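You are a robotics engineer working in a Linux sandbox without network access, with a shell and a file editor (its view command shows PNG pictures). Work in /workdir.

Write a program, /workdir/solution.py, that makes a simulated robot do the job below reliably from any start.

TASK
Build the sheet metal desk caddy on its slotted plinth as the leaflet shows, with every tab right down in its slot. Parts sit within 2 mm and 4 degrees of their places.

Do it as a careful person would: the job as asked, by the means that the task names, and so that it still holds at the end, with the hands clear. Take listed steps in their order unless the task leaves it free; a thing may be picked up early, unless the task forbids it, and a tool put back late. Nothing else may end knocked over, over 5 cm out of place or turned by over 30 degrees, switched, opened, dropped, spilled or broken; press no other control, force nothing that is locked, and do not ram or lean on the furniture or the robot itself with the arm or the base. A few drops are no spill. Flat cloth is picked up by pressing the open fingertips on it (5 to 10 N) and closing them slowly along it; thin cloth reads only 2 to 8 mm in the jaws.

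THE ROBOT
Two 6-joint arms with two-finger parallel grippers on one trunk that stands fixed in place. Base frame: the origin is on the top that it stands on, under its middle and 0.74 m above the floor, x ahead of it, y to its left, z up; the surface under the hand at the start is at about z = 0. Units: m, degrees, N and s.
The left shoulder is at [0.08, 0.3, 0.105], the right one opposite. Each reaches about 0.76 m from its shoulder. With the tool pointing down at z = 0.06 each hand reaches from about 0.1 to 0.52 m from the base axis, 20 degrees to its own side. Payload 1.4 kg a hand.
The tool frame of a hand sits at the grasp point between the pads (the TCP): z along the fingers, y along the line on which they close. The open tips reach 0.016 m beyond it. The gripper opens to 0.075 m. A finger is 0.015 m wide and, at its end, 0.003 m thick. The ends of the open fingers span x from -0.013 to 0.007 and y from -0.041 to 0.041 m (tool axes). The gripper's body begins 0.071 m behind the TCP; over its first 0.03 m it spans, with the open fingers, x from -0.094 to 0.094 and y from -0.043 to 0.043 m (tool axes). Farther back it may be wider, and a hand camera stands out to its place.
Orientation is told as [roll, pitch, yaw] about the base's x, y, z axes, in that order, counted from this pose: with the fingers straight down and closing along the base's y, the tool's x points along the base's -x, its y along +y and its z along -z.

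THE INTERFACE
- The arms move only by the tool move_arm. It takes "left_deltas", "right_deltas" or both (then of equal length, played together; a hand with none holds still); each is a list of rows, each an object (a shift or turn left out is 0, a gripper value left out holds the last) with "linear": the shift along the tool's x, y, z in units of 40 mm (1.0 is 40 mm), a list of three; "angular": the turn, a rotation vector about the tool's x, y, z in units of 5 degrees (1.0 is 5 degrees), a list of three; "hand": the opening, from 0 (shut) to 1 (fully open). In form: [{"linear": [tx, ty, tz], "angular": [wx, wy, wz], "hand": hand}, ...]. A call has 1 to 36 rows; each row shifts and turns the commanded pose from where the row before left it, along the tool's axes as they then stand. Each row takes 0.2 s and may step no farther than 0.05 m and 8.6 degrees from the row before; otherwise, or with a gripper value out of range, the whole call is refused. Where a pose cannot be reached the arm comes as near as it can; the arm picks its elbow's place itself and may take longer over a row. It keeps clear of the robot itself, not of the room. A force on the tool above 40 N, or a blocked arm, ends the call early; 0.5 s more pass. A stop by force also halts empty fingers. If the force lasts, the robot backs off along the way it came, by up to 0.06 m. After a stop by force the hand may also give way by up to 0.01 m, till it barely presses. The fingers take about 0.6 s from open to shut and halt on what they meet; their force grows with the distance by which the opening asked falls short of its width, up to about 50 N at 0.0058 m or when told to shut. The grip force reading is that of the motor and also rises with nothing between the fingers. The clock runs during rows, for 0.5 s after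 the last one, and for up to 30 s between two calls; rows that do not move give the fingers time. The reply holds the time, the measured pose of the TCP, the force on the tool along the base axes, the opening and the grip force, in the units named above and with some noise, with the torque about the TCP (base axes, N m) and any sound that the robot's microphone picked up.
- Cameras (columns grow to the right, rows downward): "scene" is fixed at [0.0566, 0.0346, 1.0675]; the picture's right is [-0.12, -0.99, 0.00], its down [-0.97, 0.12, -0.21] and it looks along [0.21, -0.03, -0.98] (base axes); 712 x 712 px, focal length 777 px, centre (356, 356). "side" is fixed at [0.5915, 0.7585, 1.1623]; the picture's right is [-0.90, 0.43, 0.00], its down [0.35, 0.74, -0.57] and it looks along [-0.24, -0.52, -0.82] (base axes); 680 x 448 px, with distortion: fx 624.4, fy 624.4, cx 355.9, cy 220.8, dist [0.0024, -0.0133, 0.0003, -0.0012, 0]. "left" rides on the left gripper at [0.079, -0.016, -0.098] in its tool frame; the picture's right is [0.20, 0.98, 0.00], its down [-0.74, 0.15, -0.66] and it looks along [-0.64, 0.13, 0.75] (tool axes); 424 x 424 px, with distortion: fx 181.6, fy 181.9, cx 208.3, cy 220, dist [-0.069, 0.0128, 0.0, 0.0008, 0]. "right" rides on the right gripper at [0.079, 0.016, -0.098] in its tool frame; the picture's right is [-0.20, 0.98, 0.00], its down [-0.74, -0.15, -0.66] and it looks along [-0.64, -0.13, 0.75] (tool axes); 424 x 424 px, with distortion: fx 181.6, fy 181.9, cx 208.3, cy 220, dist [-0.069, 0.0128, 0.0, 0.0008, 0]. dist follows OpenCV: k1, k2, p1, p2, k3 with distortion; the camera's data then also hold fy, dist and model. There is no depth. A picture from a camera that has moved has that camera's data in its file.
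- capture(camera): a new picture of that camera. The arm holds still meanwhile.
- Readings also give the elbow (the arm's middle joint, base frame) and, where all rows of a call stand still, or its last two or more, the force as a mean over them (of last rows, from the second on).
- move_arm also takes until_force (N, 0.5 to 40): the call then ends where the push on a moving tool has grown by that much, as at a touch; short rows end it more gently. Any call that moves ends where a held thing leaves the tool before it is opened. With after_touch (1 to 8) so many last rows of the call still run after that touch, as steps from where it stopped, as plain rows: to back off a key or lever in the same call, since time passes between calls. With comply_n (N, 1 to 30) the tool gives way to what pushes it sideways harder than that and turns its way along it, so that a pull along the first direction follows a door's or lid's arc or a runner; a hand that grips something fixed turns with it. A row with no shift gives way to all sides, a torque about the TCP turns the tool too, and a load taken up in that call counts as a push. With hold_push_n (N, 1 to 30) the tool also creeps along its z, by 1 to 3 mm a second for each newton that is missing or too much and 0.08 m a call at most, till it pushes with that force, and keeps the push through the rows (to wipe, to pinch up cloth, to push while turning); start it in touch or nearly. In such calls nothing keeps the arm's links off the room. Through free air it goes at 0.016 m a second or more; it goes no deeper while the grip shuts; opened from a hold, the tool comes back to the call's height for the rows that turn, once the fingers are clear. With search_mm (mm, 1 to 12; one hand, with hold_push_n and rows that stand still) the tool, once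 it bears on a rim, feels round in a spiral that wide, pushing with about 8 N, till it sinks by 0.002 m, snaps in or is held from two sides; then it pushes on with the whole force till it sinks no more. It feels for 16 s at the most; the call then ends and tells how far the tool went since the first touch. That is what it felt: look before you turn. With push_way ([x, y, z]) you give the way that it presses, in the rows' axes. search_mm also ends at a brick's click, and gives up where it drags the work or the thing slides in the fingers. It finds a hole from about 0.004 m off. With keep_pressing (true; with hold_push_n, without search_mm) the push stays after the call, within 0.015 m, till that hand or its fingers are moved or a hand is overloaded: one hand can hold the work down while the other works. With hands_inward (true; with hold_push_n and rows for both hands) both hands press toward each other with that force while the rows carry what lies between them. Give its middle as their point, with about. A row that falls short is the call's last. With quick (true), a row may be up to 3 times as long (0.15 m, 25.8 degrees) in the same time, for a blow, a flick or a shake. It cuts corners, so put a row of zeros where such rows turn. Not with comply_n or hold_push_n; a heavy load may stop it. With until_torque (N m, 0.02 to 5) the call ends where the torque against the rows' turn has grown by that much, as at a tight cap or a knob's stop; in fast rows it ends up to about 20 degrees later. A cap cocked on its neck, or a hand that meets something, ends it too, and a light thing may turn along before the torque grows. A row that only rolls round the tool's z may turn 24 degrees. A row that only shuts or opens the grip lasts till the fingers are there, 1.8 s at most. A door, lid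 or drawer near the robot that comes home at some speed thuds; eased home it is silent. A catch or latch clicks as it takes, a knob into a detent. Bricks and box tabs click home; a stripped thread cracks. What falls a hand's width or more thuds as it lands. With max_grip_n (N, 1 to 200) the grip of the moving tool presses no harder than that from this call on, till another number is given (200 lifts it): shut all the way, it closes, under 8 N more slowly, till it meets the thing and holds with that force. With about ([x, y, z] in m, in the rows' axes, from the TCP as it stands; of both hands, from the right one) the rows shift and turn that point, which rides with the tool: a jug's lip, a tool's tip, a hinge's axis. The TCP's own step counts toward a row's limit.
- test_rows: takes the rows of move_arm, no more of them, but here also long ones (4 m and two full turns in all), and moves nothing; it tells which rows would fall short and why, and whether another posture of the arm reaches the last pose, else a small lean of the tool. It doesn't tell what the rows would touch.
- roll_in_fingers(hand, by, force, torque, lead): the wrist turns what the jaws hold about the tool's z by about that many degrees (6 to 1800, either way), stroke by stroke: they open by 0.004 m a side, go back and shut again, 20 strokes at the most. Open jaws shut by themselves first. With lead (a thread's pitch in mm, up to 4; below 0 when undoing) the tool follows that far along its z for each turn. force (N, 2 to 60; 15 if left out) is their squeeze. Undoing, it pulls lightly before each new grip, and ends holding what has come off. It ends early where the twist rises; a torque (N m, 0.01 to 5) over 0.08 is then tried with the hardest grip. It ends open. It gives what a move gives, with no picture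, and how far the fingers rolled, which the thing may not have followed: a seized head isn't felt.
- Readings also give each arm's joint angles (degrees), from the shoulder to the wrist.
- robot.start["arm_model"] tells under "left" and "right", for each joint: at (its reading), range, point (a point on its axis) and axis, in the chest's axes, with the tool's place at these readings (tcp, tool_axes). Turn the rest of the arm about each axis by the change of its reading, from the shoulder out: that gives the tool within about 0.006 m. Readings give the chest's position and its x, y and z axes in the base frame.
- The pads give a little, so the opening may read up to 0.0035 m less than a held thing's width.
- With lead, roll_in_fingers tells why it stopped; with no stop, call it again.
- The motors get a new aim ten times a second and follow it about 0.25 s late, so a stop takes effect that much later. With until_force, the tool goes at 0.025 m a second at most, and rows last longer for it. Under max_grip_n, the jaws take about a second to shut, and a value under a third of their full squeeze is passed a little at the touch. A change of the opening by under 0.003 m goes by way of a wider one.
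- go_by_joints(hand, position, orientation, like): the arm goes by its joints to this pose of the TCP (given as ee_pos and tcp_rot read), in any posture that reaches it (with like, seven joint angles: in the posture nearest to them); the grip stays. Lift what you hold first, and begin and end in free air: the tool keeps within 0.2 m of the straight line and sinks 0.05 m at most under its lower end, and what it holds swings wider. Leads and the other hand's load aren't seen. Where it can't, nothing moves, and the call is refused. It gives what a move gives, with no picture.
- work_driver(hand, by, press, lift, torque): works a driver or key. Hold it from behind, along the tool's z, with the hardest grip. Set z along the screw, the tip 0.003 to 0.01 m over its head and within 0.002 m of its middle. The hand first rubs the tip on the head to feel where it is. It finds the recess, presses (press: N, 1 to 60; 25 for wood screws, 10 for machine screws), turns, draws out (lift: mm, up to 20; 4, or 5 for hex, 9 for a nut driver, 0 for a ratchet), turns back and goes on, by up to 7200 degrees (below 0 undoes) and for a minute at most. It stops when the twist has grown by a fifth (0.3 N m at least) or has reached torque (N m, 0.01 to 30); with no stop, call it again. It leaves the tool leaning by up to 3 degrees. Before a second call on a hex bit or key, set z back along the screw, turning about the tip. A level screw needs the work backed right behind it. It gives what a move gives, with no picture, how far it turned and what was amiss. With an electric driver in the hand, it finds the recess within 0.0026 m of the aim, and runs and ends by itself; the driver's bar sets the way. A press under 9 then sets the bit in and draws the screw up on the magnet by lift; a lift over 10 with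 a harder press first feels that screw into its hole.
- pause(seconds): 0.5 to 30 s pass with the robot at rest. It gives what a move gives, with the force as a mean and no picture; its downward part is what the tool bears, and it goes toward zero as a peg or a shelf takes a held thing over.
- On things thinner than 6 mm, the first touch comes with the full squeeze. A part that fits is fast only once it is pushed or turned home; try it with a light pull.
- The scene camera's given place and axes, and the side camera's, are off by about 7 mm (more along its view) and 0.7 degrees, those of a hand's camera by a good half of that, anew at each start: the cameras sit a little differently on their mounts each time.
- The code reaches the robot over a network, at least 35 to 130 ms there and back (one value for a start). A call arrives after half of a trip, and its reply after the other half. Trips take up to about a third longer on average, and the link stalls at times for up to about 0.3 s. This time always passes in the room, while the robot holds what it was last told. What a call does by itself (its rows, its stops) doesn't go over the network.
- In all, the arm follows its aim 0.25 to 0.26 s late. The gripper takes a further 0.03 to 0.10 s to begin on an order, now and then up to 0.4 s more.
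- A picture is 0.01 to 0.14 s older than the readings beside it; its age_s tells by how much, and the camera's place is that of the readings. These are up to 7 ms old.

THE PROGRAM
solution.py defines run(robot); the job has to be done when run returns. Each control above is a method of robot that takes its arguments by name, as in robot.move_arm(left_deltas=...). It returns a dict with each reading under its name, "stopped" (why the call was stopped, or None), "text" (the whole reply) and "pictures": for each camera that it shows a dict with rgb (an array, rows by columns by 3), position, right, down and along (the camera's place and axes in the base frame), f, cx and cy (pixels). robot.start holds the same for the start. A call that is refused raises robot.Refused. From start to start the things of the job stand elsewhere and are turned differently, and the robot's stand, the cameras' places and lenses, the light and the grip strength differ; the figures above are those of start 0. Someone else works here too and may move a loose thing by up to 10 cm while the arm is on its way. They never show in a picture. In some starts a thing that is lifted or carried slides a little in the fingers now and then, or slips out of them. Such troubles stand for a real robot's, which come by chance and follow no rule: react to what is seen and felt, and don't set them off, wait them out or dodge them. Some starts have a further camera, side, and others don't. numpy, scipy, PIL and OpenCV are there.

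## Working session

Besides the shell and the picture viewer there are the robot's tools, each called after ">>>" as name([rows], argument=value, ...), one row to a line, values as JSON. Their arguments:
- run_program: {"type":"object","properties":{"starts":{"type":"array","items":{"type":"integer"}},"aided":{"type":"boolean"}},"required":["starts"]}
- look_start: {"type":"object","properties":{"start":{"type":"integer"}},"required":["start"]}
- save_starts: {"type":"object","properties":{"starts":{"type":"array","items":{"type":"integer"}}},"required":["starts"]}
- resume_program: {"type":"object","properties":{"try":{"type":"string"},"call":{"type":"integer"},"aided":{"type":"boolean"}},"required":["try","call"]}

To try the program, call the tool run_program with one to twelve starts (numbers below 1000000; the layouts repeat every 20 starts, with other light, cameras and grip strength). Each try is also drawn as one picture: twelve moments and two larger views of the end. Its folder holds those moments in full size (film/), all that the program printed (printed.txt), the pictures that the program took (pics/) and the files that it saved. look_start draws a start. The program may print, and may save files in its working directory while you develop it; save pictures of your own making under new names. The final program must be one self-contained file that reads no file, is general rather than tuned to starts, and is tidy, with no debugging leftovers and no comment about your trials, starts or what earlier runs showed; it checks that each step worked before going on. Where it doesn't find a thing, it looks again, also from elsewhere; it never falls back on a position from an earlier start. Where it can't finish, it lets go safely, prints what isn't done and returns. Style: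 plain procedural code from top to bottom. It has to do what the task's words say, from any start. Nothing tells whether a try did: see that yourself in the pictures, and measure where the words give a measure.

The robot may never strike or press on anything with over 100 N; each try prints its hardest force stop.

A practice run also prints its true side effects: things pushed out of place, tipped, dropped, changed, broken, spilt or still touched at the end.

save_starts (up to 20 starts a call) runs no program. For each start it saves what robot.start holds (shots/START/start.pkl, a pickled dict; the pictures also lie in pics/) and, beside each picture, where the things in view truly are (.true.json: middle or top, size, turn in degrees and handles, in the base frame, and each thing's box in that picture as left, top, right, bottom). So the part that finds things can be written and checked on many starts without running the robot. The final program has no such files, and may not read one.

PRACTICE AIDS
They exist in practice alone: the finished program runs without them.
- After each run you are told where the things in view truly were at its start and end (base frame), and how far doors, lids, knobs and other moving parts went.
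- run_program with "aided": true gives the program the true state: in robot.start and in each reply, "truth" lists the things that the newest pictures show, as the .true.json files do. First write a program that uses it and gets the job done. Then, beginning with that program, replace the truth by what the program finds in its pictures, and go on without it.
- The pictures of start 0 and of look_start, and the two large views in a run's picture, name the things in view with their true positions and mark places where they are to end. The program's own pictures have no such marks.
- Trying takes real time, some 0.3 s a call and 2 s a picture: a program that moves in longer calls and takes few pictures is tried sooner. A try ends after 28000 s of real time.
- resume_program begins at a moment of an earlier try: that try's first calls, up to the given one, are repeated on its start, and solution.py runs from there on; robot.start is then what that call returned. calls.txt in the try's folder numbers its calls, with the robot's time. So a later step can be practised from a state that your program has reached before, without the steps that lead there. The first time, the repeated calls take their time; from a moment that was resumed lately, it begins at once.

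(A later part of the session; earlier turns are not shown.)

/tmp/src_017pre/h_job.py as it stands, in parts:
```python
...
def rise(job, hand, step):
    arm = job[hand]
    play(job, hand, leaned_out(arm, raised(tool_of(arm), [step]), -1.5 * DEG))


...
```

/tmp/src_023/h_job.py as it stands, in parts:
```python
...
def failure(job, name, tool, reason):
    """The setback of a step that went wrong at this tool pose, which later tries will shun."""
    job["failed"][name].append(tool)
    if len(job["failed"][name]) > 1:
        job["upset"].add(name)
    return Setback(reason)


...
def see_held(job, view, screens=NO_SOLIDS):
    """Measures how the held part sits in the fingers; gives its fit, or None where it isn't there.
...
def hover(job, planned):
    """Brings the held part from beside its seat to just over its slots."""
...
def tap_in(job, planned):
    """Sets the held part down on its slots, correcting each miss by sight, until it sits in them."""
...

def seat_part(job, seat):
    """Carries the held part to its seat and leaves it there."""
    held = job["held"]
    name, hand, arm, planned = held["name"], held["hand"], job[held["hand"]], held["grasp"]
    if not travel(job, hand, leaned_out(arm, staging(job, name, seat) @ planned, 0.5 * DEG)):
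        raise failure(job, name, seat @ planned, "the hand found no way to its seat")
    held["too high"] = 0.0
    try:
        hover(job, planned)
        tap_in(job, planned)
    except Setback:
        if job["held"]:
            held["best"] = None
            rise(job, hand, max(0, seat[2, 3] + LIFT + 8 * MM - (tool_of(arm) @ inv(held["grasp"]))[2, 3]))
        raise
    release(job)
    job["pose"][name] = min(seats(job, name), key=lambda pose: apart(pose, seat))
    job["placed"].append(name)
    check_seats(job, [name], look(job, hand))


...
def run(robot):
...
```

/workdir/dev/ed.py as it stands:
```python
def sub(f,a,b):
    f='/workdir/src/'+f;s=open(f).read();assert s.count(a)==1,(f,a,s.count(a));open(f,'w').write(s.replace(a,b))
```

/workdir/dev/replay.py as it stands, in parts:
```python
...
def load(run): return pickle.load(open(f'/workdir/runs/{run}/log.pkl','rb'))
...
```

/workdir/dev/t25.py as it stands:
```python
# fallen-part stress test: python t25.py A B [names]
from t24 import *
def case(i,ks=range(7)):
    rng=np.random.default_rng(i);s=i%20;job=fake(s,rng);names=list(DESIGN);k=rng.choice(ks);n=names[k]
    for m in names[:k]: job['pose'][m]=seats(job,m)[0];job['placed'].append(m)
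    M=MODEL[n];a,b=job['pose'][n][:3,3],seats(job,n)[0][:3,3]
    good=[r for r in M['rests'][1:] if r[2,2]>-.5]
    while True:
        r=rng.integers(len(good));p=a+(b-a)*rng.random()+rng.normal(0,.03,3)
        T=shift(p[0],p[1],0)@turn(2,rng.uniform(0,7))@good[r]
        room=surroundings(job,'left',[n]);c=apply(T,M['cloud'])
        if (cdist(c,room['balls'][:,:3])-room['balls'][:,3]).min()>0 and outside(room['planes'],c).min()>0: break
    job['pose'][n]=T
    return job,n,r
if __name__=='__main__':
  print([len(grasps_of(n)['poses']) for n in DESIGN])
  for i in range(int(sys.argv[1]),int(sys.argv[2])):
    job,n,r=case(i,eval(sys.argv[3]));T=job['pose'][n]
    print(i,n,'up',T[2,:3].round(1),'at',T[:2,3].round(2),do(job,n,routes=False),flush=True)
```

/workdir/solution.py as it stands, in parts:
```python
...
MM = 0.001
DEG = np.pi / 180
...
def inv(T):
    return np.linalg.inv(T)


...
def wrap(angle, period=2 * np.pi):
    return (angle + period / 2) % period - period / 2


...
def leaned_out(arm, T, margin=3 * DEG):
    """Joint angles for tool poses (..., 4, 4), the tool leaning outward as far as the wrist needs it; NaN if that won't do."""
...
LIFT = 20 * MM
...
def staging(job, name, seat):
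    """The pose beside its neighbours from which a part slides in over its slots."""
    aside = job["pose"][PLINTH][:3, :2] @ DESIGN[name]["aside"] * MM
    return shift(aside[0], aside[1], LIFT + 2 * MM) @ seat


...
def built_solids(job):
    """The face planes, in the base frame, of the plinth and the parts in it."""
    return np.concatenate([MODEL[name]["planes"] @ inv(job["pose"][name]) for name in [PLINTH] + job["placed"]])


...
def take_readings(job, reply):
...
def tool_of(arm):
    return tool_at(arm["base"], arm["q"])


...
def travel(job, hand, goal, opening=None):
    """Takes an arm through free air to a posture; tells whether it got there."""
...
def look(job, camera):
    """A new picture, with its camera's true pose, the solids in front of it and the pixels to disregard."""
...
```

```bash
cd /workdir; cat src/c_fit.py src/d_find.py
```

```text
# ---------------------------------------------------------------- fitting edges in a picture

def make_view(picture):
    """A picture as brightness and two colour channels, with its lens and its given pose."""
    rgb = picture["rgb"].astype(np.float32)
    grey = cv2.blur(rgb, (5, 5)).reshape(-1, 3)[::7]
    plain = (np.ptp(grey, axis=1) < 0.3 * grey.max(1)) & (grey.max(1) > 50) & (grey.max(1) < 235)
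    cast = np.ones(3)
    if plain.sum() > 100:
        # The table, the coolest grey in sight, counts as neutral.
        grey = grey[plain]
        warmth = grey[:, 0] / grey[:, 2]
        low, high = np.percentile(warmth, (15, 45))
        cast = grey[(warmth >= low) & (warmth <= high)].mean(0)
        cast /= cast.mean()
    rgb = rgb / cast.astype(np.float32)
    luma = rgb @ np.array([0.299, 0.587, 0.114], np.float32)
    axes = np.stack([picture["right"], picture["down"], picture["along"]], 1)
    return dict(image=np.dstack([luma, 0.564 * (rgb[..., 2] - luma), 0.713 * (rgb[..., 0] - luma)]),
                focus=np.array([picture["f"], picture.get("fy", picture["f"])]),
                centre=np.array([picture["cx"], picture["cy"]]),
                dist=np.array(picture.get("dist", np.zeros(5)), float),
                pose=frame(Rotation.from_matrix(axes).as_matrix(), picture["position"]))


def project(view, points):
    """Pixels of points given in the camera's frame."""
    depth = np.maximum(points[..., 2], 5 * MM)
    x, y = np.clip(points[..., 0] / depth, -4, 4), np.clip(points[..., 1] / depth, -4, 4)
    k1, k2, p1, p2, k3 = view["dist"]
    r2 = x * x + y * y
    capped = np.minimum(r2, 3.5)
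    radial = 1 + capped * (k1 + capped * (k2 + capped * k3))
    return view["centre"] + view["focus"] * np.stack([x * radial + 2 * p1 * x * y + p2 * (r2 + 2 * x * x),
                                                      y * radial + 2 * p2 * x * y + p1 * (r2 + 2 * y * y)], -1)


def rays(view, pixels):
    """Directions, in the camera's frame, of pixels."""
    K = np.array([[view["focus"][0], 0, view["centre"][0]], [0, view["focus"][1], view["centre"][1]], [0, 0, 1]])
    flat = cv2.undistortPoints(np.asarray(pixels, float).reshape(-1, 1, 2), K, view["dist"])[:, 0]
    return np.c_[flat, np.ones(len(flat))]


def in_picture(view, pixels, border=3):
    height, width = view["image"].shape[:2]
    return ((pixels > border) & (pixels < np.array([width, height]) - 1 - border)).all(-1)


def visible_edges(view, model, T, screens):
    """The model's edge points that show at pose T (camera's frame), screens being solids in the way.

    Gives points, tangents and outward directions in the model's frame, how likely the brightness
    falls and rises outward there, and which of them have the background behind them.
    """
    eye = inv(T)[:3, 3]
    edges = [model["edges"]]
    for centre, sx, sy in model["bends"]:
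        sight = unit((centre - eye) * [1, 1, 0])
        for n in (np.cross(sight, [0, 0, 1]), -np.cross(sight, [0, 0, 1])):
            if n[0] * sx > 0 and n[1] * sy > 0:
                foot = centre / MM + BEND * n
                edges.append(np.array(edge(foot + [0, 0, 1], foot + [0, 0, model["height"] / MM - 1],
                                           unit(n - sight), unit(n + sight))))
    edges = np.concatenate(edges)
    sight = unit(eye - edges[:, :3])
    facing1, facing2 = (edges[:, 6:9] * sight).sum(1), (edges[:, 9:12] * sight).sum(1)
    seen = apply(T, edges[:, :3])
    keep = (np.maximum(facing1, facing2) > 0.02) & in_picture(view, project(view, seen)) & (seen[:, 2] > 0.02)
    edges, sight, facing1, facing2 = edges[keep], sight[keep], facing1[keep], facing2[keep]
    outline = np.minimum(facing1, facing2) < 0.02
    points, tangents, out = edges[:, :3], edges[:, 3:6], unit(edges[:, 6:9] + edges[:, 9:12])
    across = unit(np.cross(tangents, sight))
    across *= np.sign((across * np.where(edges[:, 12:] > 0, edges[:, 9:12], out)).sum(1) + 1e-9)[:, None]
    # A face that looks up is brighter than the wall below it, and a pale one than anything behind it.
    odds, sky = np.ones((len(edges), 2)), (view["pose"] @ T)[2, :3]
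    for top, side, facing in ((edges[:, 6:9], edges[:, 9:12], facing1), (edges[:, 9:12], edges[:, 6:9], facing2)):
        lit = (top @ sky > 0.8) & (facing > 0.1) & (~outline | (model["hue"] is None))
        odds[lit, ((across * side).sum(1) > 0)[lit].astype(int)] = 0.2
    odds[edges[:, 12] > 0] = 1, 0
    keep = ~ray_hits(eye, points + 0.3 * MM * out, model["planes"])
    keep &= ~ray_hits(eye, points, screens @ T, end=0.985, grow=1.2 * MM)
    pixel = norm(eye - points)[:, None] / view["focus"][0]
    outline &= ~ray_hits(eye, points + 1.5 * pixel * across, model["planes"], end=3.0)
    return points[keep], tangents[keep], across[keep], odds[keep], outline[keep]


def paint_of(model):
    return np.array([np.cos(model["hue"] * DEG), np.sin(model["hue"] * DEG)])


def strongest(response, offsets, reach):
    """For each profile, the offset and strength of the peak that is strong and near."""
    middle = response[:, 1:-1]
    peaks = (middle >= response[:, :-2]) & (middle > response[:, 2:]) & (np.abs(offsets[1:-1]) <= reach)
    best = np.argmax(np.where(peaks, middle, 0) * np.exp(-(offsets[1:-1] / reach) ** 2), axis=1)
    rows = np.arange(len(best))
    a, b, c = response[rows, best], response[rows, best + 1], response[rows, best + 2]
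    fine = 0.25 * (a - c) / np.minimum(a - 2 * b + c, -1e-6)
    return offsets[best + 1] + np.clip(fine, -0.25, 0.25), np.where(peaks[rows, best], np.maximum(b, 0), 0)


def measure_edges(view, model, T, seen, reach):
    """How far each edge point lies from its edge in the picture.

    Gives rows of (how the pixel moves with the model's six-vector, offset in pixels, weight).
    """
    points, tangents, across, odds, outline = seen
    base = project(view, apply(T, points))
    motion = np.stack([(project(view, apply(T, points + 1e-5 * e)) - base) / 1e-5 for e in np.eye(3)], -1)
    along = unit(np.einsum("nij,nj->ni", motion, tangents))
    normal = along[:, ::-1] * [1, -1]
    normal *= np.sign(np.einsum("ni,nij,nj->n", normal, motion, across))[:, None]
    slope = np.einsum("ni,nij->nj", normal, motion)
    jacobian = np.c_[slope, np.cross(points, slope)]
    steps = np.arange(-np.ceil(reach) - 2, np.ceil(reach) + 2.1, 0.5)
    profile = sum(cv2.remap(view["image"], (base[:, None] + steps[:, None] * normal[:, None] + s * along[:, None])
                            .astype(np.float32), None, cv2.INTER_CUBIC, borderMode=cv2.BORDER_REPLICATE)
                  for s in (-0.7, 0, 0.7)) / 3
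    offsets = steps[2:-2]
    luma = (profile[:, 3:-1, 0] - profile[:, 1:-3, 0]) * 0.7 + (profile[:, 4:, 0] - profile[:, :-4, 0]) * 0.15
    offset, strength = strongest(np.maximum(-luma * odds[:, :1], luma * odds[:, 1:]), offsets, reach)
    weight = np.clip((strength - 2) / 10, 0, 1)
    if model["hue"] is None:
        return np.c_[jacobian, offset, weight]
    paint = profile[..., 1:] @ paint_of(model)
    paint_offset, paint_strength = strongest(paint[:, :-4] - paint[:, 4:], offsets, reach + 0.5)
    paint_weight = np.clip((paint_strength - 2) / 6, 0, 1) * outline
    coarse = reach > 2.5
    return np.r_[np.c_[jacobian, offset, weight * (0.1 if coarse else 1)],
                 np.c_[jacobian, paint_offset, paint_weight * (1 if coarse else 0.3)]]


def carry(rows, T):
    """Edge rows of a member at pose T within a body, as rows of that body."""
    slope = rows[:, :3] @ T[:3, :3].T
    return np.c_[slope, rows[:, 3:6] @ T[:3, :3].T + np.cross(T[:3, 3], slope), rows[:, 6:]]


def spread(mm, degrees):
    """The information matrix of a pose that is known within these bounds."""
    return np.diag(1 / np.r_[np.ones(3) * mm * MM, np.ones(3) * degrees * DEG] ** 2)


def moved_to(info, T):
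    """An information matrix for one frame as that of a frame at pose T within it."""
    R, lever = T[:3, :3], np.cross(T[:3, 3], T[:3, :3].T).T
    change = np.block([[R, lever], [np.zeros((3, 3)), R]])
    return change.T @ info @ change


def fit_body(view, members, guess, known, screens, reaches=(6, 4, 2.5, 1.5, 1.2), start=None):
    """Fits a rigid body of (model, pose in the body) members to a picture.

    guess is its pose in the camera's frame and known the information that this guess holds.
    Gives the pose, the information after the fit, the share and number of edge points matched,
    and how sharply they match.
    """
    T = guess if start is None else start
    solids = [model["planes"] @ inv(place) for model, place in members]
    info, share, count, match = known, 0.0, 0, 0.0
    for step, reach in enumerate(reaches):
        if step == 0 or step == len(reaches) - 2 or reach > 3:
            seen = [visible_edges(view, model, T @ place,
                                  np.concatenate([screens] + [s @ inv(T) for j, s in enumerate(solids) if j != i]))
                    for i, (model, place) in enumerate(members)]
        rows = [carry(measure_edges(view, model, T @ place, s, reach), place)
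                for (model, place), s in zip(members, seen) if len(s[0])]
        if not rows:
            return dict(pose=T, info=known, share=0.0, count=0, match=0.0)
        found = [r.reshape(-1, len(s[0]), 8) for r, s in zip(rows, [s for s in seen if len(s[0])])]
        hits = np.concatenate([((np.abs(r[..., 6]) < 0.9) & (r[..., 7] > 0.05)).any(0) for r in found])
        match = np.concatenate([(np.sqrt(r[..., 7]) * np.exp(-(r[..., 6] / 0.8) ** 2)).max(0) for r in found]).mean()
        share, count = hits.mean(), int(hits.sum())
        rows = np.concatenate(rows)
        jacobian, offset, weight = rows[:, :6], rows[:, 6], rows[:, 7]
        drift, move = untwist(inv(guess) @ T), np.zeros(6)
        for scale in (reach, reach / 2, reach / 3, reach / 3):
            robust = weight / (1 + ((offset - jacobian @ move) / scale) ** 2) ** 2 / (0.4 + 0.15 * reach) ** 2
            info = known + (jacobian * robust[:, None]).T @ jacobian
            move = np.linalg.solve(info, jacobian.T @ (robust * offset) - known @ drift)
        T = T @ twist(move)
    return dict(pose=T, info=info, share=share, count=count, match=match)


# ---------------------------------------------------------------- finding things in a picture

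def on_level(view, pixels, height):
    """Where the rays of pixels meet a level plane."""
    eye, directions = view["pose"][:3, 3], rays(view, pixels) @ view["pose"][:3, :3].T
    return eye + directions * ((height - eye[2]) / np.minimum(directions[:, 2], -0.02))[:, None]


def find_mount(view, nominal, opening):
    """A hand camera's pose in its tool's frame, from where its fingers show."""
    model, guess = [(finger_model(opening), SAME)], inv(nominal)
    fits = [fit_body(view, model, guess, spread(5, 0.3), NO_SOLIDS, (6, 3, 1.5, 1.2), shift(x, y, z) @ guess)
            for x, y, z in itertools.product((-6 * MM, 0, 6 * MM), (-6 * MM, 0, 6 * MM), (-4 * MM, 4 * MM))]
    best = max(fits, key=lambda fit: fit["count"])
    return inv(best["pose"]), best["share"]


def slot_marks(view):
    """Pixels, and places at the plinth's height, of dark marks that have a slot's size."""
    luma = cv2.GaussianBlur(view["image"][..., 0], (0, 0), 0.6)
    size = 2 * int(2 + 2.5 * MM * view["focus"][0] / max(view["pose"][2, 3], 0.08)) + 1
    ground = cv2.morphologyEx(luma, cv2.MORPH_CLOSE, np.ones((size, size), np.uint8))
    dark = (luma < 0.8 * ground) & (ground > 0.75 * np.median(luma))
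    count, labels, stats, centres = cv2.connectedComponentsWithStats(dark.astype(np.uint8))
    marks = []
    for i in range(1, count):
        x, y, width, height, area = stats[i]
        if 3 <= area <= 600:
            rows, columns = np.nonzero(labels[y:y + height, x:x + width] == i)
            points = on_level(view, np.c_[columns + x, rows + y], PLINTH_TOP)[:, :2]
            short, long = np.sqrt(12 * np.maximum(np.linalg.eigvalsh(np.cov(points.T)), 0))
            if 7 * MM < long < 20 * MM and short < 0.65 * long:
                marks.append([*centres[i], *points.mean(0)])
    return np.array(marks).reshape(-1, 4)


def plinth_guesses(view):
    """Poses of the plinth, in the camera's frame, under which many dark marks are its slots."""
    marks = slot_marks(view)
    if len(marks) < 5:
        return []
    centres = MODEL[PLINTH]["slots"].mean(1)
    slots, spots = centres[:, 0] + 1j * centres[:, 1], marks[:, 2] + 1j * marks[:, 3]
    gaps = np.abs(spots[:, None] - spots)
    i, j = np.nonzero(np.triu((gaps > 0.025) & (gaps < 0.08)))
    pick = np.random.default_rng(0).permutation(len(i))[:600]
    i, j = i[pick], j[pick]
    a, b = np.nonzero(~np.eye(len(slots), dtype=bool))
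    ratio = (spots[j] - spots[i])[:, None] / (slots[b] - slots[a])
    pair, match = np.nonzero(np.abs(np.abs(ratio) - 1) < 0.08)
    spin = ratio[pair, match]
    origin = spots[i[pair]] - spin * slots[a[match]]
    grid = np.full((1000, 1000), 255, np.uint8)

    def cells(z):
        return (np.clip(z.real / 0.002 + 400, 0, 999).astype(int), np.clip(z.imag / 0.002 + 500, 0, 999).astype(int))

    grid[cells(spots)] = 0
    nearness = np.exp(-(cv2.distanceTransform(grid, cv2.DIST_L2, 3) / 2.0) ** 2)
    scores = nearness[cells(origin[:, None] + spin[:, None] * slots)].sum(1)
    guesses, taken = [], []
    for k in np.argsort(-scores)[:60]:
        if scores[k] < 3.5 or len(guesses) == 5:
            break
        if any(abs(origin[k] - origin[m]) < 0.008 and abs(spin[k] - spin[m]) < 0.15 for m in taken):
            continue
        taken.append(k)
        rough = inv(view["pose"]) @ shift(origin[k].real, origin[k].imag, PLINTH_TOP) @ turn(2, np.angle(spin[k]))

        def misses(v):
            offsets = project(view, apply(rough @ twist(v), centres))[:, None] - marks[:, :2]
            nearest = offsets[np.arange(len(centres)), norm(offsets).argmin(1)]
            return np.r_[nearest.ravel(), v[:3] / 0.02, v[3:] / 0.06]

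        v = np.zeros(6)
        for tolerance in (0.004 * view["focus"][0] / norm(rough[:3, 3]), 1.0):
            v = least_squares(misses, v, loss="cauchy", f_scale=tolerance, x_scale="jac", max_nfev=15).x
        guesses.append(rough @ twist(v))
    return guesses


def paint_seen(view, hue, hidden):
    """How much each pixel shows of the paint of that hue, and where no other paint or thing is in its way.

    No hue stands for the pale cream paint.
    """
    image = cv2.GaussianBlur(view["image"], (0, 0), 0.7)
    tint = (image[..., 1] + 1j * image[..., 2]) / (image[..., 0] + 15)
    if hue is None:
        lit = np.clip(image[..., 0] / np.median(image[..., 0]) * 3 - 1.3, 0, 1)
        paint = np.clip(((tint * np.exp(-143j * DEG)).real - 0.006) / 0.022, 0, 1) * lit
        foreign = cv2.dilate((np.abs(tint) > 0.11).astype(np.uint8), np.ones((5, 5), np.uint8)) > 0
    else:
        tint = tint * np.exp(-1j * hue * DEG)
        paint = np.clip((tint.real - 2 * np.abs(tint.imag) - 0.04) / 0.14, 0, 1)
        others = [(design["hue"] - hue) % 360 for design in DESIGN.values() if design["hue"] not in (None, hue)]
        angle = np.degrees(np.angle(tint))
        foreign = (np.abs(tint) > 0.07) & ((angle > min(others) / 2) | (angle < max(others) / 2 - 180))
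    shown = ~hidden & ~foreign
    return (paint * shown).astype(np.float32), shown.astype(np.float32)


def shade(view, solids, balls=()):
    """The pixels that these solids (corners) and balls (centre and radius) cover."""
    mask = np.zeros(view["image"].shape[:2], np.uint8)
    to_camera = inv(view["pose"])
    steps = np.linspace(0, 1, 5)[:, None, None, None]
    outlines = [(c[:, None] + steps * (c - c[:, None])).reshape(-1, 3) for c in solids]
    outlines += [ball[:3] + ball[3] * unit(np.array(list(itertools.product((-1, 0, 1), repeat=3)), float))
                 for ball in balls]
    for outline in outlines:
        points = apply(to_camera, outline)
        points = points[points[:, 2] > 0.25 * norm(points)]
        if len(points) > 2:
            cv2.fillConvexPoly(mask, cv2.convexHull(project(view, points).round().astype(np.int32)), 1)
    return cv2.dilate(mask, np.ones((5, 5), np.uint8)) > 0


def find_leaflet(view, hidden):
    """The pose of the large cream sheet, or None."""
    luma = view["image"][..., 0]
    cream = (cv2.blur(paint_seen(view, None, hidden)[0], (5, 5)) > 0.6) & (luma > 0.9 * np.median(luma))
    votes = np.where(hidden, 0, cv2.morphologyEx(cream.astype(np.float32), cv2.MORPH_CLOSE, np.ones((15, 15))) - 0.45)
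    votes = cv2.blur(votes, (5, 5))
    across, up = np.meshgrid(np.linspace(-0.205, 0.205, 21), np.linspace(0.005, 0.295, 15))
    sheet = apply(LEAFLET_FACE, np.c_[0 * up.ravel(), across.ravel(), up.ravel()])
    best = np.array([0.5, 0.0, 0.0])
    for step, counts in (((0.02, 0.03, 10 * DEG), (11, 14, 3)), ((0.004, 0.005, 1.5 * DEG), (5, 6, 5))):
        trials = best + np.array(list(itertools.product(*(range(-n, n + 1) for n in counts)))) * step
        poses = turn(2, trials[:, 2])
        poses[:, :2, 3] = trials[:, :2]
        pixels = project(view, apply(inv(view["pose"]) @ poses, sheet)).astype(np.float32)
        scores = cv2.remap(votes, pixels, None, cv2.INTER_LINEAR).mean(1)
        best = trials[scores.argmax()]
    return poses[scores.argmax()] if scores.max() > 0.05 else None


def paint_spots(view, paint, height):
    """Where the patches of paint that have about a part's size lie, taken to be so high; the likeliest first."""
    eye = view["pose"][:3, 3]
    _, _, stats, centres = cv2.connectedComponentsWithStats(cv2.dilate((paint > 0.45).astype(np.uint8), np.ones((3, 3), np.uint8)))
    spots = on_level(view, centres, height)
    distance = norm(spots - eye)
    areas = stats[:, 4] * (distance / view["focus"][0] / MM) ** 2
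    return [spots[i] for i in np.argsort(np.abs(np.log(areas / 2000))) if i and 250 < areas[i] < 25000 and stats[i, 4] > 30
            and -0.05 < spots[i, 0] < 0.72 and abs(spots[i, 1]) < 0.68 and eye[2] > 0.45 * distance[i]]


def match_outlines(view, model, maps, middle, attitudes):
    """How well a part's outline covers its paint near a place in each attitude, and the rays to its middle."""
    eye = view["pose"][:3, 3]
    ahead = unit(middle - eye)
    right = unit(np.cross(ahead, [0.01, 1, 0]))
    axes, focus, half = np.c_[right, np.cross(ahead, right), ahead], norm(middle - eye) / (1.8 * MM), 56
    grid = np.dstack([*(np.meshgrid(*[np.arange(-half, half + 1) / focus] * 2)), np.ones((2 * half + 1,) * 2)])
    pixels = project(view, grid @ axes.T @ view["pose"][:3, :3]).astype(np.float32)
    paint, shown = (cv2.GaussianBlur(cv2.remap(m, pixels, None, cv2.INTER_LINEAR), (0, 0), 0.7) for m in maps)
    scores, places = np.zeros(len(attitudes)), np.zeros((len(attitudes), 2))
    for i, R in enumerate(attitudes):
        corners = ((model["blocks"] - model["middle"]) @ R.T + middle - eye) @ axes
        corners = corners[..., :2] / np.maximum(corners[..., 2:], 0.02) * focus
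        low = np.floor(corners.min((0, 1))) - 5
        size = np.ceil(corners.max((0, 1)) - low).astype(int) + 6
        if size.max() > 2 * half:
            continue
        outline = np.zeros(2 * size[::-1], np.uint8)
        for corner in ((corners - low) * 32 + 8).astype(np.int32):
            cv2.fillConvexPoly(outline, cv2.convexHull(corner), 1, shift=4)
        outline = cv2.GaussianBlur(cv2.resize(outline.astype(np.float32), size, interpolation=cv2.INTER_AREA), (0, 0), 0.9)
        around = cv2.dilate((outline > 0.2).astype(np.float32), np.ones((7, 7), np.uint8))
        due = 0.8 * cv2.matchTemplate(shown, outline ** 2, cv2.TM_CCORR) + 0.2 * (outline ** 2).sum()
        found = np.maximum(cv2.matchTemplate(paint ** 2, around, cv2.TM_CCORR), 0.1 * due)
        _, scores[i], _, place = cv2.minMaxLoc(cv2.matchTemplate(paint, outline, cv2.TM_CCORR) / np.sqrt(due * found))
        places[i] = np.array(place) - half - low
    return scores, unit(np.c_[places, np.full(len(places), focus)] @ axes.T)


def best_turn(view, model, maps, pose, yaws):
    """The pose, shifted on its level and turned by one of these angles, whose outline matches best; and its score."""
    eye, middle = view["pose"][:3, 3], apply(pose, model["middle"])[0]
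    attitudes = turn(2, yaws)[:, :3, :3] @ pose[:3, :3]
    scores, sights = match_outlines(view, model, maps, middle, attitudes)
    R, sight = attitudes[scores.argmax()], sights[scores.argmax()]
    return frame(R, eye + sight * (middle - eye)[2] / min(sight[2], -0.05) - R @ model["middle"]), scores.max()


def resting(pose, mm, degrees, height_mm, tilt_degrees):
    """The information matrix of a thing at rest whose place, turn, height and tilt are known so well."""
    R = np.kron(np.eye(2), pose[:3, :3])
    return R.T @ spread(np.array([mm, mm, height_mm]), np.array([tilt_degrees, tilt_degrees, degrees])) @ R


def stands(pose):
    """Whether a part at this pose stands on its tabs on the table."""
    return tilt_of(pose) < 6 * DEG and abs(pose[2, 3] - TAB) < 6 * MM


def looks_right(view, model, T, shown):
    """Whether enough of a part at pose T (camera's frame) shows, and a pale one's upper edges are bright."""
    points = apply(T, model["cloud"])
    pixels, heights = project(view, points), apply(view["pose"], points)[:, 2]
    columns, rows = np.clip(pixels.round().astype(int), 0, np.array(shown.shape[::-1]) - 1).T
    clear = in_picture(view, pixels) & (shown[rows, columns] > 0)
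    if clear.mean() < 0.45 or model["hue"] is not None:
        return clear.mean() >= 0.45
    top, luma = clear & (heights > heights.max() - 3 * MM), view["image"][..., 0]
    around = luma[max(rows.min() - 15, 0):rows.max() + 15, max(columns.min() - 15, 0):columns.max() + 15]
    bright = cv2.dilate(luma, np.ones((3, 3), np.uint8))[rows[top], columns[top]]
    return top.sum() > 5 and np.percentile(bright, 30) > 1.25 * np.percentile(around, 40)


def fit_part(view, model, maps, pose):
    """A part's fit from a pose that has its height and about its attitude; None where it doesn't show so."""
    pose, score = best_turn(view, model, maps, pose, np.arange(-9, 10, 3) * DEG)
    known = resting(pose, 6, 6, 3, 1) if stands(pose) else spread(6, 4)
    fit = fit_body(view, [(model, SAME)], inv(view["pose"]) @ pose, known, view["screens"], (3, 2, 1.5, 1.2))
    print("DEV   fit %s %.2f %.2f" % (model["size"], score, fit["share"]))
    quality = score + 0.4 * fit["share"]
    return dict(fit, quality=quality) if quality > 1.1 else None


def find_standing(view, model, maps, height=TAB):
    """Looks all over a picture for a part that stands with its lower rim so high; gives its fit or None."""
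    fits = []
    for spot in paint_spots(view, maps[0], height + model["middle"][2])[:5]:
        pose, score = best_turn(view, model, maps, shift(*spot[:2], height), np.arange(0, 360 / model["turns"], 12) * DEG)
        fit = score > 0.6 and fit_part(view, model, maps, pose)
        if fit and fit["quality"] > 1.19 and looks_right(view, model, fit["pose"], maps[1]):
            fits.append(fit)
    return best_of(fits)


def best_of(fits):
    return max(filter(None, fits), key=lambda fit: fit["quality"], default=None)


def on_its_sides(model):
    """The attitudes in which a part may rest on the table."""
    return (turn(2, np.arange(0, 360, 15) * DEG)[:, None] @ model["rests"]).reshape(-1, 4, 4)[:, :3, :3]


def likely_spots(view, model, maps):
    """The patches of a part's paint, each with how well the part would match it at rest; the best first."""
    spots = paint_spots(view, maps[0], 0.025)[:8]
    return sorted(((match_outlines(view, model, maps, spot, on_its_sides(model))[0].max(), spot) for spot in spots),
                  key=lambda choice: -choice[0])


def find_lying(views, model, maps, middle):
    """The pose of a part that lies near a place in any attitude, from several pictures of it; or None."""
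    eyes, chance = np.array([view["pose"][:3, 3] for view in views]), np.random.default_rng(0)

    def match(attitudes):
        scores, sights = zip(*(match_outlines(view, model, m, middle, attitudes) for view, m in zip(views, maps)))
        return np.mean(scores, 0), np.swapaxes(sights, 0, 1)

    def crossing(sights):
        across = np.eye(3) - sights[:, :, None] * sights[:, None]
        return np.linalg.solve(across.sum(0) + 1e-3 * np.eye(3), np.einsum("nij,nj->i", across, eyes) + 1e-3 * middle)

    def improved(R):
        for degrees in (8, 5, 3):
            tries = np.r_[[R], Rotation.from_rotvec(chance.normal(0, degrees * DEG, (14, 3))).as_matrix() @ R]
            scores, sights = match(tries)
            R = tries[scores.argmax()]
        return scores.max(), R, sights[scores.argmax()]

    attitudes = np.r_[on_its_sides(model), Rotation.random(900, random_state=0).as_matrix()]
    for some in (attitudes[-60:], attitudes[-120:-60], attitudes):
        scores, sights = match(some)
        middle = crossing(sights[scores.argmax()])
    print("DEV lying", middle, "%.2f" % scores.max())
    if scores.max() < 0.6 or not -0.02 < middle[2] < 0.16:
        return None
    found = [improved(R) for R in attitudes[np.argsort(-scores)[:8]]]
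    # A box looks much the same on any of its sides, so these are all tried.
    _, R, sights = max(found, key=lambda choice: choice[0])
    middle, attitudes = crossing(sights), R @ Rotation.create_group("O").as_matrix()
    found += [improved(R) for R in attitudes[np.argsort(-match(attitudes)[0])[:8]]]
    choices = []
    for score, R, sights in found:
        poses = [frame(R, eye + sight * norm(crossing(sights) - eye) - R @ model["middle"]) for eye, sight in zip(eyes, sights)]
        fits = [fit_body(view, [(model, SAME)], inv(view["pose"]) @ pose, moved_to(spread(5, 4), shift(*-model["middle"])),
                         view["screens"], (4, 3, 2, 1.5, 1.2)) for view, pose in zip(views, poses)]
        poses = np.array([view["pose"] @ fit["pose"] for view, fit in zip(views, fits)])
        R = Rotation.from_matrix(poses[:, :3, :3]).mean([fit["count"] ** 2 + 1 for fit in fits]).as_matrix()
        place = crossing(unit(apply(poses, model["middle"])[:, 0] - eyes))
        sharpness = np.mean([fit["match"] for fit in fits])
        choices.append((score + 0.4 * sharpness, score, max(fit["share"] for fit in fits), frame(R, place - R @ model["middle"])))
        print("DEV   choice %.3f %.3f %.2f" % (choices[-1][0], score, sharpness), R[2].round(2), (place / MM).round())
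    _, score, share, pose = max(choices, key=lambda choice: choice[0])
    return pose if score > 0.75 and share > 0.65 else None
```

```bash
cd /workdir; cat dev/wrap.py; cat dev/f.sh; ls runs/022_start51 | tr '\n' ' '; tail -15 runs/022_start51/dev.txt; tail -3 runs/022_start51/calls.txt
```

```text
import sys,os,pickle,time,traceback,io
sys.path.insert(0,'/workdir/dev')
import sol
from lib0 import Log
def run(robot):
    R=Log(robot);t0=time.process_time()
    import builtins,collections
    P=builtins.print;F=open('dev.txt','w');said=[]
    def pr(*a,**k):
        P('[%d]'%(len(R.L)-1),*a,file=F,flush=True)
        if not str(a[0]).startswith(('DEV','====')): said.append('[%d] '%(len(R.L)-1)+' '.join(map(str,a)))
    sol.print=pr
    def dump(job): pickle.dump({k:v for k,v in job.items() if k!='robot'},open('job_%d.pkl'%(len(R.L)-1),'wb'))
    bi=sol.build_in
    def build_in(job,name):
        dump(job)
        pr('==== BUILD',name,'cpu %.0f'%(time.process_time()-t0))
        return bi(job,name)
    sol.build_in=build_in
    for f in ('hover','locate_parts'):
        def g(job,*a,_f=getattr(sol,f),**k): dump(job);return _f(job,*a,**k)
        setattr(sol,f,g)
    if os.path.exists('/workdir/dev/inject.py'):
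        import inject;inject.install(sol,R,pr)
    try: sol.run(R)
    finally:
        R.save();P('\n'.join(said[:8]+(['...']+said[-2:] if len(said)>10 else said[8:])));P('cpu %.0f calls %d'%(time.process_time()-t0,len(R.L)))
f(){ awk -F'[][]' -v a=$2 -v b=$3 '$2>=a && $2<=b' runs/$1/dev.txt | grep -v "DEV   fit\|DEV   bear\|DEV   up\|DEV   choice\|DEV hover\|DEV travel\|DEV gap\|DEV stage" | cut -c1-170; }
export OMP_NUM_THREADS=1 OPENBLAS_NUM_THREADS=1
calls.txt dev.txt film film.png job_114.pkl job_115.pkl job_135.pkl job_149.pkl job_20.pkl job_202.pkl job_203.pkl job_216.pkl job_278.pkl job_303.pkl job_304.pkl job_31.pkl job_313.pkl job_341.pkl job_342.pkl job_354.pkl job_56.pkl job_57.pkl job_69.pkl job_83.pkl job_96.pkl log.pkl pics printed.txt solution.py [359] DEV   choice 1.041 0.918 0.31 [-0.77  0.51 -0.38] [442.  -9.  20.]
[359] DEV   choice 1.126 0.944 0.46 [0.79 0.54 0.3 ] [444. -17.   3.]
[359] DEV   choice 1.127 0.943 0.46 [-0.79 -0.51  0.33] [444. -17.   3.]
[359] DEV   choice 1.087 0.916 0.43 [-0.86  0.37 -0.36] [445. -10.  19.]
[359] DEV   choice 1.054 0.916 0.35 [ 0.89 -0.29 -0.36] [442. -14.  14.]
[359] DEV   choice 1.051 0.912 0.35 [ 0.78  0.42 -0.47] [449. -19.   3.]
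[359] DEV   choice 1.062 0.915 0.37 [-0.79 -0.53 -0.31] [447. -19.   7.]
[359] DEV   choice 1.063 0.910 0.38 [-0.41 -0.91 -0.  ] [442. -14.  17.]
[359] DEV   choice 1.070 0.906 0.41 [ 0.53  0.82 -0.22] [444. -11.  20.]
[359] DEV lies [ 0.4327 -0.0033  0.0224] [-1.    0.01  0.05] [[ 0.4385 -0.0088  0.0228]]
[360] DEV travel left 1 [-0.31  1.84 -1.47  0.32 -0.68  0.55]
[360] DEV stage 3 0 inf
[360] DEV stage 195 0 inf
[360] DEV stage 1731 2 inf
[360] Stopped: no grasp takes the clip well to its seat. Not built in: clip well, ticket pocket
358 491.7 s move_arm
359 491.7 s capture
360 504.1 s move_arm
```

```bash
cd /workdir/dev; python - <<'E'
from ed import sub
sub('h_job.py','''def seat_part(job, seat):
    """Carries the held part to its seat and leaves it there."""
    held = job["held"]
    name, hand, arm, planned = held["name"], held["hand"], job[held["hand"]], held["grasp"]
    if not travel(job, hand, leaned_out(arm, staging(job, name, seat) @ planned, 0.5 * DEG)):
        raise failure(job, name, seat @ planned, "the hand found no way to its seat")
    held["too high"] = 0.0
    try:
        hover(job, planned)
        tap_in(job, planned)
    except Setback:
        if job["held"]:
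            held["best"] = None
            rise(job, hand, max(0, seat[2, 3] + LIFT + 8 * MM - (tool_of(arm) @ inv(held["grasp"]))[2, 3]))
        raise
''','''def lift_to(job, level):
    """Raises the held part until its lower rim is at least so high."""
    held = job["held"]
    for _ in range(3):
        lack = level - (tool_of(job[held["hand"]]) @ inv(held["grasp"]))[2, 3]
        if lack < 0 or rise(job, held["hand"], lack + 7 * MM):
            break


def seat_part(job, seat):
    """Carries the held part to its seat and leaves it there."""
    held = job["held"]
    name, hand, arm, planned = held["name"], held["hand"], job[held["hand"]], held["grasp"]
    held["too high"] = 0.0
    try:
        if not travel(job, hand, leaned_out(arm, staging(job, name, seat) @ planned, 0.5 * DEG)):
            view = look(job, hand)
            see_held(job, view, built_solids(job) @ view["pose"])
            raise failure(job, name, seat @ planned, "the hand found no way to its seat")
        hover(job, planned)
        tap_in(job, planned)
    except Setback:
        if job["held"]:
            held["best"] = None
            lift_to(job, seat[2, 3] + LIFT)
        raise
''')
E
cd ..; python dev/build.py
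python - <<'E'
s=open('/workdir/dev/wrap.py').read()
s=s.replace("    try: sol.run(R)\n","""    if os.path.exists('/workdir/dev/resume.txt'):
        path=open('/workdir/dev/resume.txt').read().strip()
        def set_out(robot):
            job=pickle.load(open(path,'rb'));job['robot']=robot;job['floor']=0.0;sol.take_readings(job,robot.start);return job
        sol.set_out=set_out;sol.survey=lambda job:None
    try: sol.run(R)
""")
open('/workdir/dev/wrap.py','w').write(s)
E
cp dev/wrap.py solution.py; echo /workdir/runs/022_start51/job_354.pkl > dev/resume.txt; cat dev/lib0.py | head -40; python -c "
import pickle;j=pickle.load(open('/workdir/runs/022_start51/job_354.pkl','rb'));print(j['placed'],j['upset'],j['held'],list(j['pose']))"
```

```text
import numpy as np, pickle, time, os
from scipy.spatial.transform import Rotation as Ro
np.set_printoptions(precision=4,suppress=True,linewidth=170)
R0=np.diag([-1.,1,-1])
def rpy(r): return Ro.from_euler('xyz',r,degrees=True).as_matrix()@R0
def torpy(R): return Ro.from_matrix(R@R0.T).as_euler('xyz',degrees=True)
def mk(R,p):
    T=np.eye(4);T[:3,:3]=R;T[:3,3]=p;return T
def pose(r,s): return mk(rpy(r[s+'_tcp_rot']),r[s+'_ee_pos'])
def rot(v): return Ro.from_rotvec(v).as_matrix()
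def rv(R): return Ro.from_matrix(R).as_rotvec()
class Log:
    def __init__(s,robot): s.r=robot;s.L=[('start',{},robot.start)];s.start=robot.start;s.Refused=robot.Refused
    def __getattr__(s,n):
        f=getattr(s.r,n)
        def g(**k):
            t=time.time();o=f(**k);s.L.append((n,k,o));s.dt=time.time()-t;return o
        return g
    def save(s): pickle.dump(s.L,open('log.pkl','wb'))
def rows_to(A,B,hand=None,step=.03,ang=6,n=None):
    d=B[:3,3]-A[:3,3];w=rv(A[:3,:3].T@B[:3,:3])
    n=n or max(1,int(np.ceil(max(np.linalg.norm(d)/step,np.degrees(np.linalg.norm(w))/ang))))
    out=[]
    for i in range(n):
        R=A[:3,:3]@rot(w*i/n)
        r={'linear':[float(x) for x in R.T@d/n/.04],'angular':[float(x) for x in np.degrees(w)/n/5]}
        if hand is not None: r['hand']=hand
        out.append(r)
    return out
def show(r,s,C=None,tag=''):
    T=pose(r,s)
    e='' if C is None else ' err %s %s'%(np.round((T[:3,3]-C[:3,3])*1000,1),np.round(np.degrees(rv(T[:3,:3]@C[:3,:3].T)),1))
    print(tag,'t',r['clock'],s,r[s+'_ee_pos'],r[s+'_tcp_rot'],e,'F',r[s+'_ft_force'],'w',r[s+'_grip_width'],r[s+'_grip_force'],'q',r[s+'_joint angles'],r['stopped'])
['tall letter pocket', 'note pocket', 'tall pen tube', 'middle pen tube', 'short pen tube'] {'clip well'} None ['plinth', 'ticket pocket', 'tall letter pocket', 'note pocket', 'tall pen tube', 'middle pen tube', 'short pen tube']
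```

>>> resume_program(try="022_start51", call=354)

```text
start 51: the program ran to its end; ended at 619 s after 38 calls; force stops 0; side effects: none; picture: runs/030_start51/film.png
truly, at the start (base frame, m): slotted plinth middle [0.26, 0.015, 0.009], turned -26.0 degrees; tall letter pocket middle [0.41, 0.375, 0.047], turned -110.0 degrees; note pocket middle [0.468, -0.236, 0.029], turned -123.0 degrees; tall pen tube middle [0.141, -0.182, 0.049], turned 124.0 degrees; middle pen tube middle [0.357, 0.201, 0.039], turned 5.0 degrees; short pen tube middle [0.269, -0.148, 0.029], turned 81.0 degrees; clip well middle [0.293, 0.192, 0.016], turned 18.0 degrees; ticket pocket middle [0.285, -0.396, 0.023], turned 173.0 degrees; leaflet middle [0.542, 0.069, 0.133], turned -86.0 degrees
truly, at the end (base frame, m): slotted plinth middle [0.26, 0.015, 0.009], turned -26.0 degrees; tall letter pocket middle [0.219, 0.064, 0.057], turned -26.0 degrees; note pocket middle [0.198, 0.02, 0.039], turned -26.0 degrees; tall pen tube middle [0.284, 0.038, 0.067], turned 64.0 degrees; middle pen tube middle [0.316, 0.022, 0.049], turned -116.0 degrees; short pen tube middle [0.349, 0.007, 0.039], turned 154.0 degrees; clip well middle [0.428, 0.035, 0.022], turned 170.0 degrees; ticket pocket middle [0.285, -0.396, 0.023], turned 173.0 degrees
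[21] The clip well: no grasp got at it, so it needs a push and a new look.
[38] Stopped: no hand gets at the clip well. Not built in: clip well, ticket pocket
cpu 66 calls 39
```

```bash
cd /workdir; . dev/f.sh; f 030_start51 0 40 | grep -v "DEV note\|DEV spot"; grep -n "check tall pen" runs/022_start51/dev.txt; python - <<'E'
import cv2,numpy as np
a=cv2.imread('/workdir/runs/022_start51/film.png')[600:,100:540];b=cv2.imread('/workdir/runs/030_start51/film.png')[600:,100:540]
c=lambda i:cv2.resize(i[130:260,0:400],None,fx=4,fy=4,interpolation=cv2.INTER_CUBIC)
cv2.imwrite('/workdir/v/a.png',np.vstack([c(a),c(b)]))
E
```

```text
[0] ==== BUILD clip well cpu 0
[10] DEV inspect clip well [ 0.432 -0.004  0.025]
[14] DEV lying [ 0.4503 -0.0049  0.0056] 0.88
[16] DEV lying [ 0.4479 -0.0031  0.0099] 0.85
[16] DEV lies [0.4312 0.0009 0.0236] [-0.95 -0.03  0.32] [[ 0.4383 -0.0017  0.0261]]
[17] DEV nudge left [ 0.442 -0.041  0.027] [0.442 0.012 0.027] [ 0.1  -0.24 -0.97]
[21] The clip well: no grasp got at it, so it needs a push and a new look.
[33] DEV inspect clip well [0.43  0.041 0.025]
[37] DEV lying [0.4509 0.0414 0.015 ] 0.81
[37] DEV lies [0.4366 0.042  0.0221] [-1.    0.    0.01] [[0.4444 0.0407 0.0221]]
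[38] Stopped: no hand gets at the clip well. Not built in: clip well, ticket pocket
355:[202] DEV check tall pen tube 0.99 196 across 0.9 along -0.2 angle 1.8 [ 0.85 -0.12  0.23  0.06 -0.51  1.68]
```

View /workdir/v/a.png

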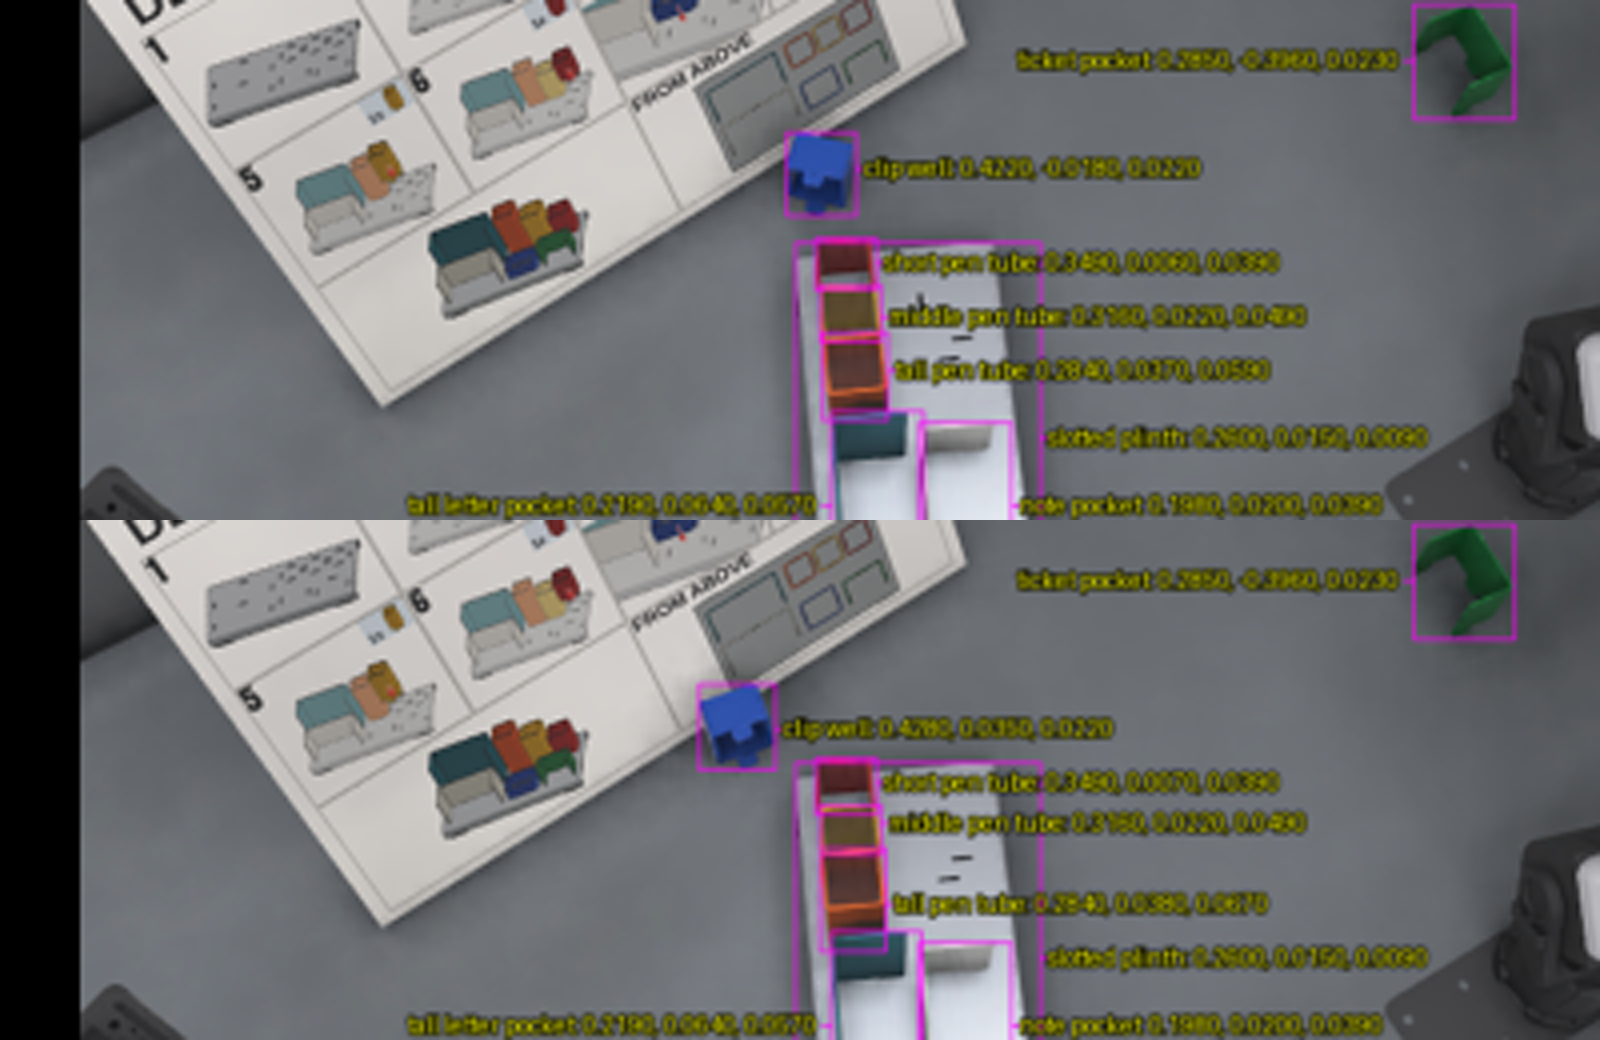

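```bash
cd /workdir; rm dev/resume.txt; cp /tmp/final_023.py solution.py; cat dev/t41.py; cat dev/t40.py; ls runs/030_start51; grep "DEV stage" runs/030_start51/dev.txt
```

```text
from t31 import *
from t24 import top
import t25
ims=[]
def show(job,n):
    t=time.time();p=quiet(plan_part,job,n);print(n,'plan',p and p['cost'],'%.0f s'%(time.time()-t),end=' ')
    for k in range(4):
        if p: break
        t=time.time();r=plan_nudge(job,n)
        if not r: print('no nudge');break
        h,q=r;arm=job[h];T=tool_at(arm['base'],q);route=find_route(arm,arm['q'],q[0],0.,surroundings(job,h))
        if k==0: ims.append(top(job,[(arm,q,0.,None)],560))
        job['failed'][n].append(T[0]);job['pose'][n]=shift(*unit(T[-1,:3,3]-T[0,:3,3])*NUDGE)@job['pose'][n]
        p=quiet(plan_part,job,n);print('| nudge',h,unit(T[-1,:3,3]-T[0,:3,3]).round(1),'route',route is not None,'then',p and round(p['cost'],1),'%.0f s'%(time.time()-t),end=' ',flush=True)
    print()
for run,n,calls in (('022_start45','tall pen tube',(88,90,92)),('022_start51','clip well',(355,357,359)),('020_start14','middle pen tube',(326,328,330)),('020_start16','tall letter pocket',(33,35,37))):
    L=load(run);job=job_at(run,max(j for j in jobs(run) if j<calls[0]));job['pose'].pop(n,None);job['floor']=0.;views=[];q0={h:job[h]['q'] for h in HANDS}
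    for c in calls: goto(job,L,c);views.append(look(job,L[c][1]['camera']))
    for h in HANDS: job[h]['q']=q0[h]
    quiet(note_parts,job,views[0],[m for m in loose_parts(job) if m!=n])
    spot=likely_spots(views[0],MODEL[n],paint_for(job,views[0],n))[0][1]
    T=quiet(find_lying,views,MODEL[n],[paint_for(job,v,n) for v in views],spot);job['pose'][n]=settled(n,T,T[:3,3]+[0,0,1])
    show(job,n)
for i in (33,65,98,114):
    job,n,r=t25.case(i);show(job,n)
sheet(ims,3)
from t25 import *
for i in range(int(sys.argv[1]),int(sys.argv[2])):
    job,n,r=case(i);T=job['pose'][n];t=time.time()
    p=quiet(plan_part,job,n);txt='%.1f'%p['cost'] if p else 'NONE'
    if not p:
        j=dict(job,pose={k:v for k,v in job['pose'].items() if k in job['placed']+[n,PLINTH]})
        txt+=' alone:'+str(bool(quiet(plan_part,j,n)))
        c=apply(T,MODEL[n]['cloud']);txt+=' plinth %.0f pole %.0f'%(outside(planes_of(apply(job['pose'][PLINTH],MODEL[PLINTH]['hull'])[None]),c).min()/MM,norm(c[:,:2]).min()/MM)
    print(i,n,'up',T[2,:3].round(1),'at',T[:2,3].round(2),txt,'%.0fs'%(time.time()-t),flush=True)
calls.txt
dev.txt
film
film.png
job_0.pkl
job_22.pkl
log.pkl
pics
printed.txt
solution.py
[17] DEV stage 3 0 inf
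[17] DEV stage 195 0 inf
[17] DEV stage 1731 2 inf
[38] DEV stage 3 0 inf
[38] DEV stage 195 0 inf
[38] DEV stage 1731 2 inf
```

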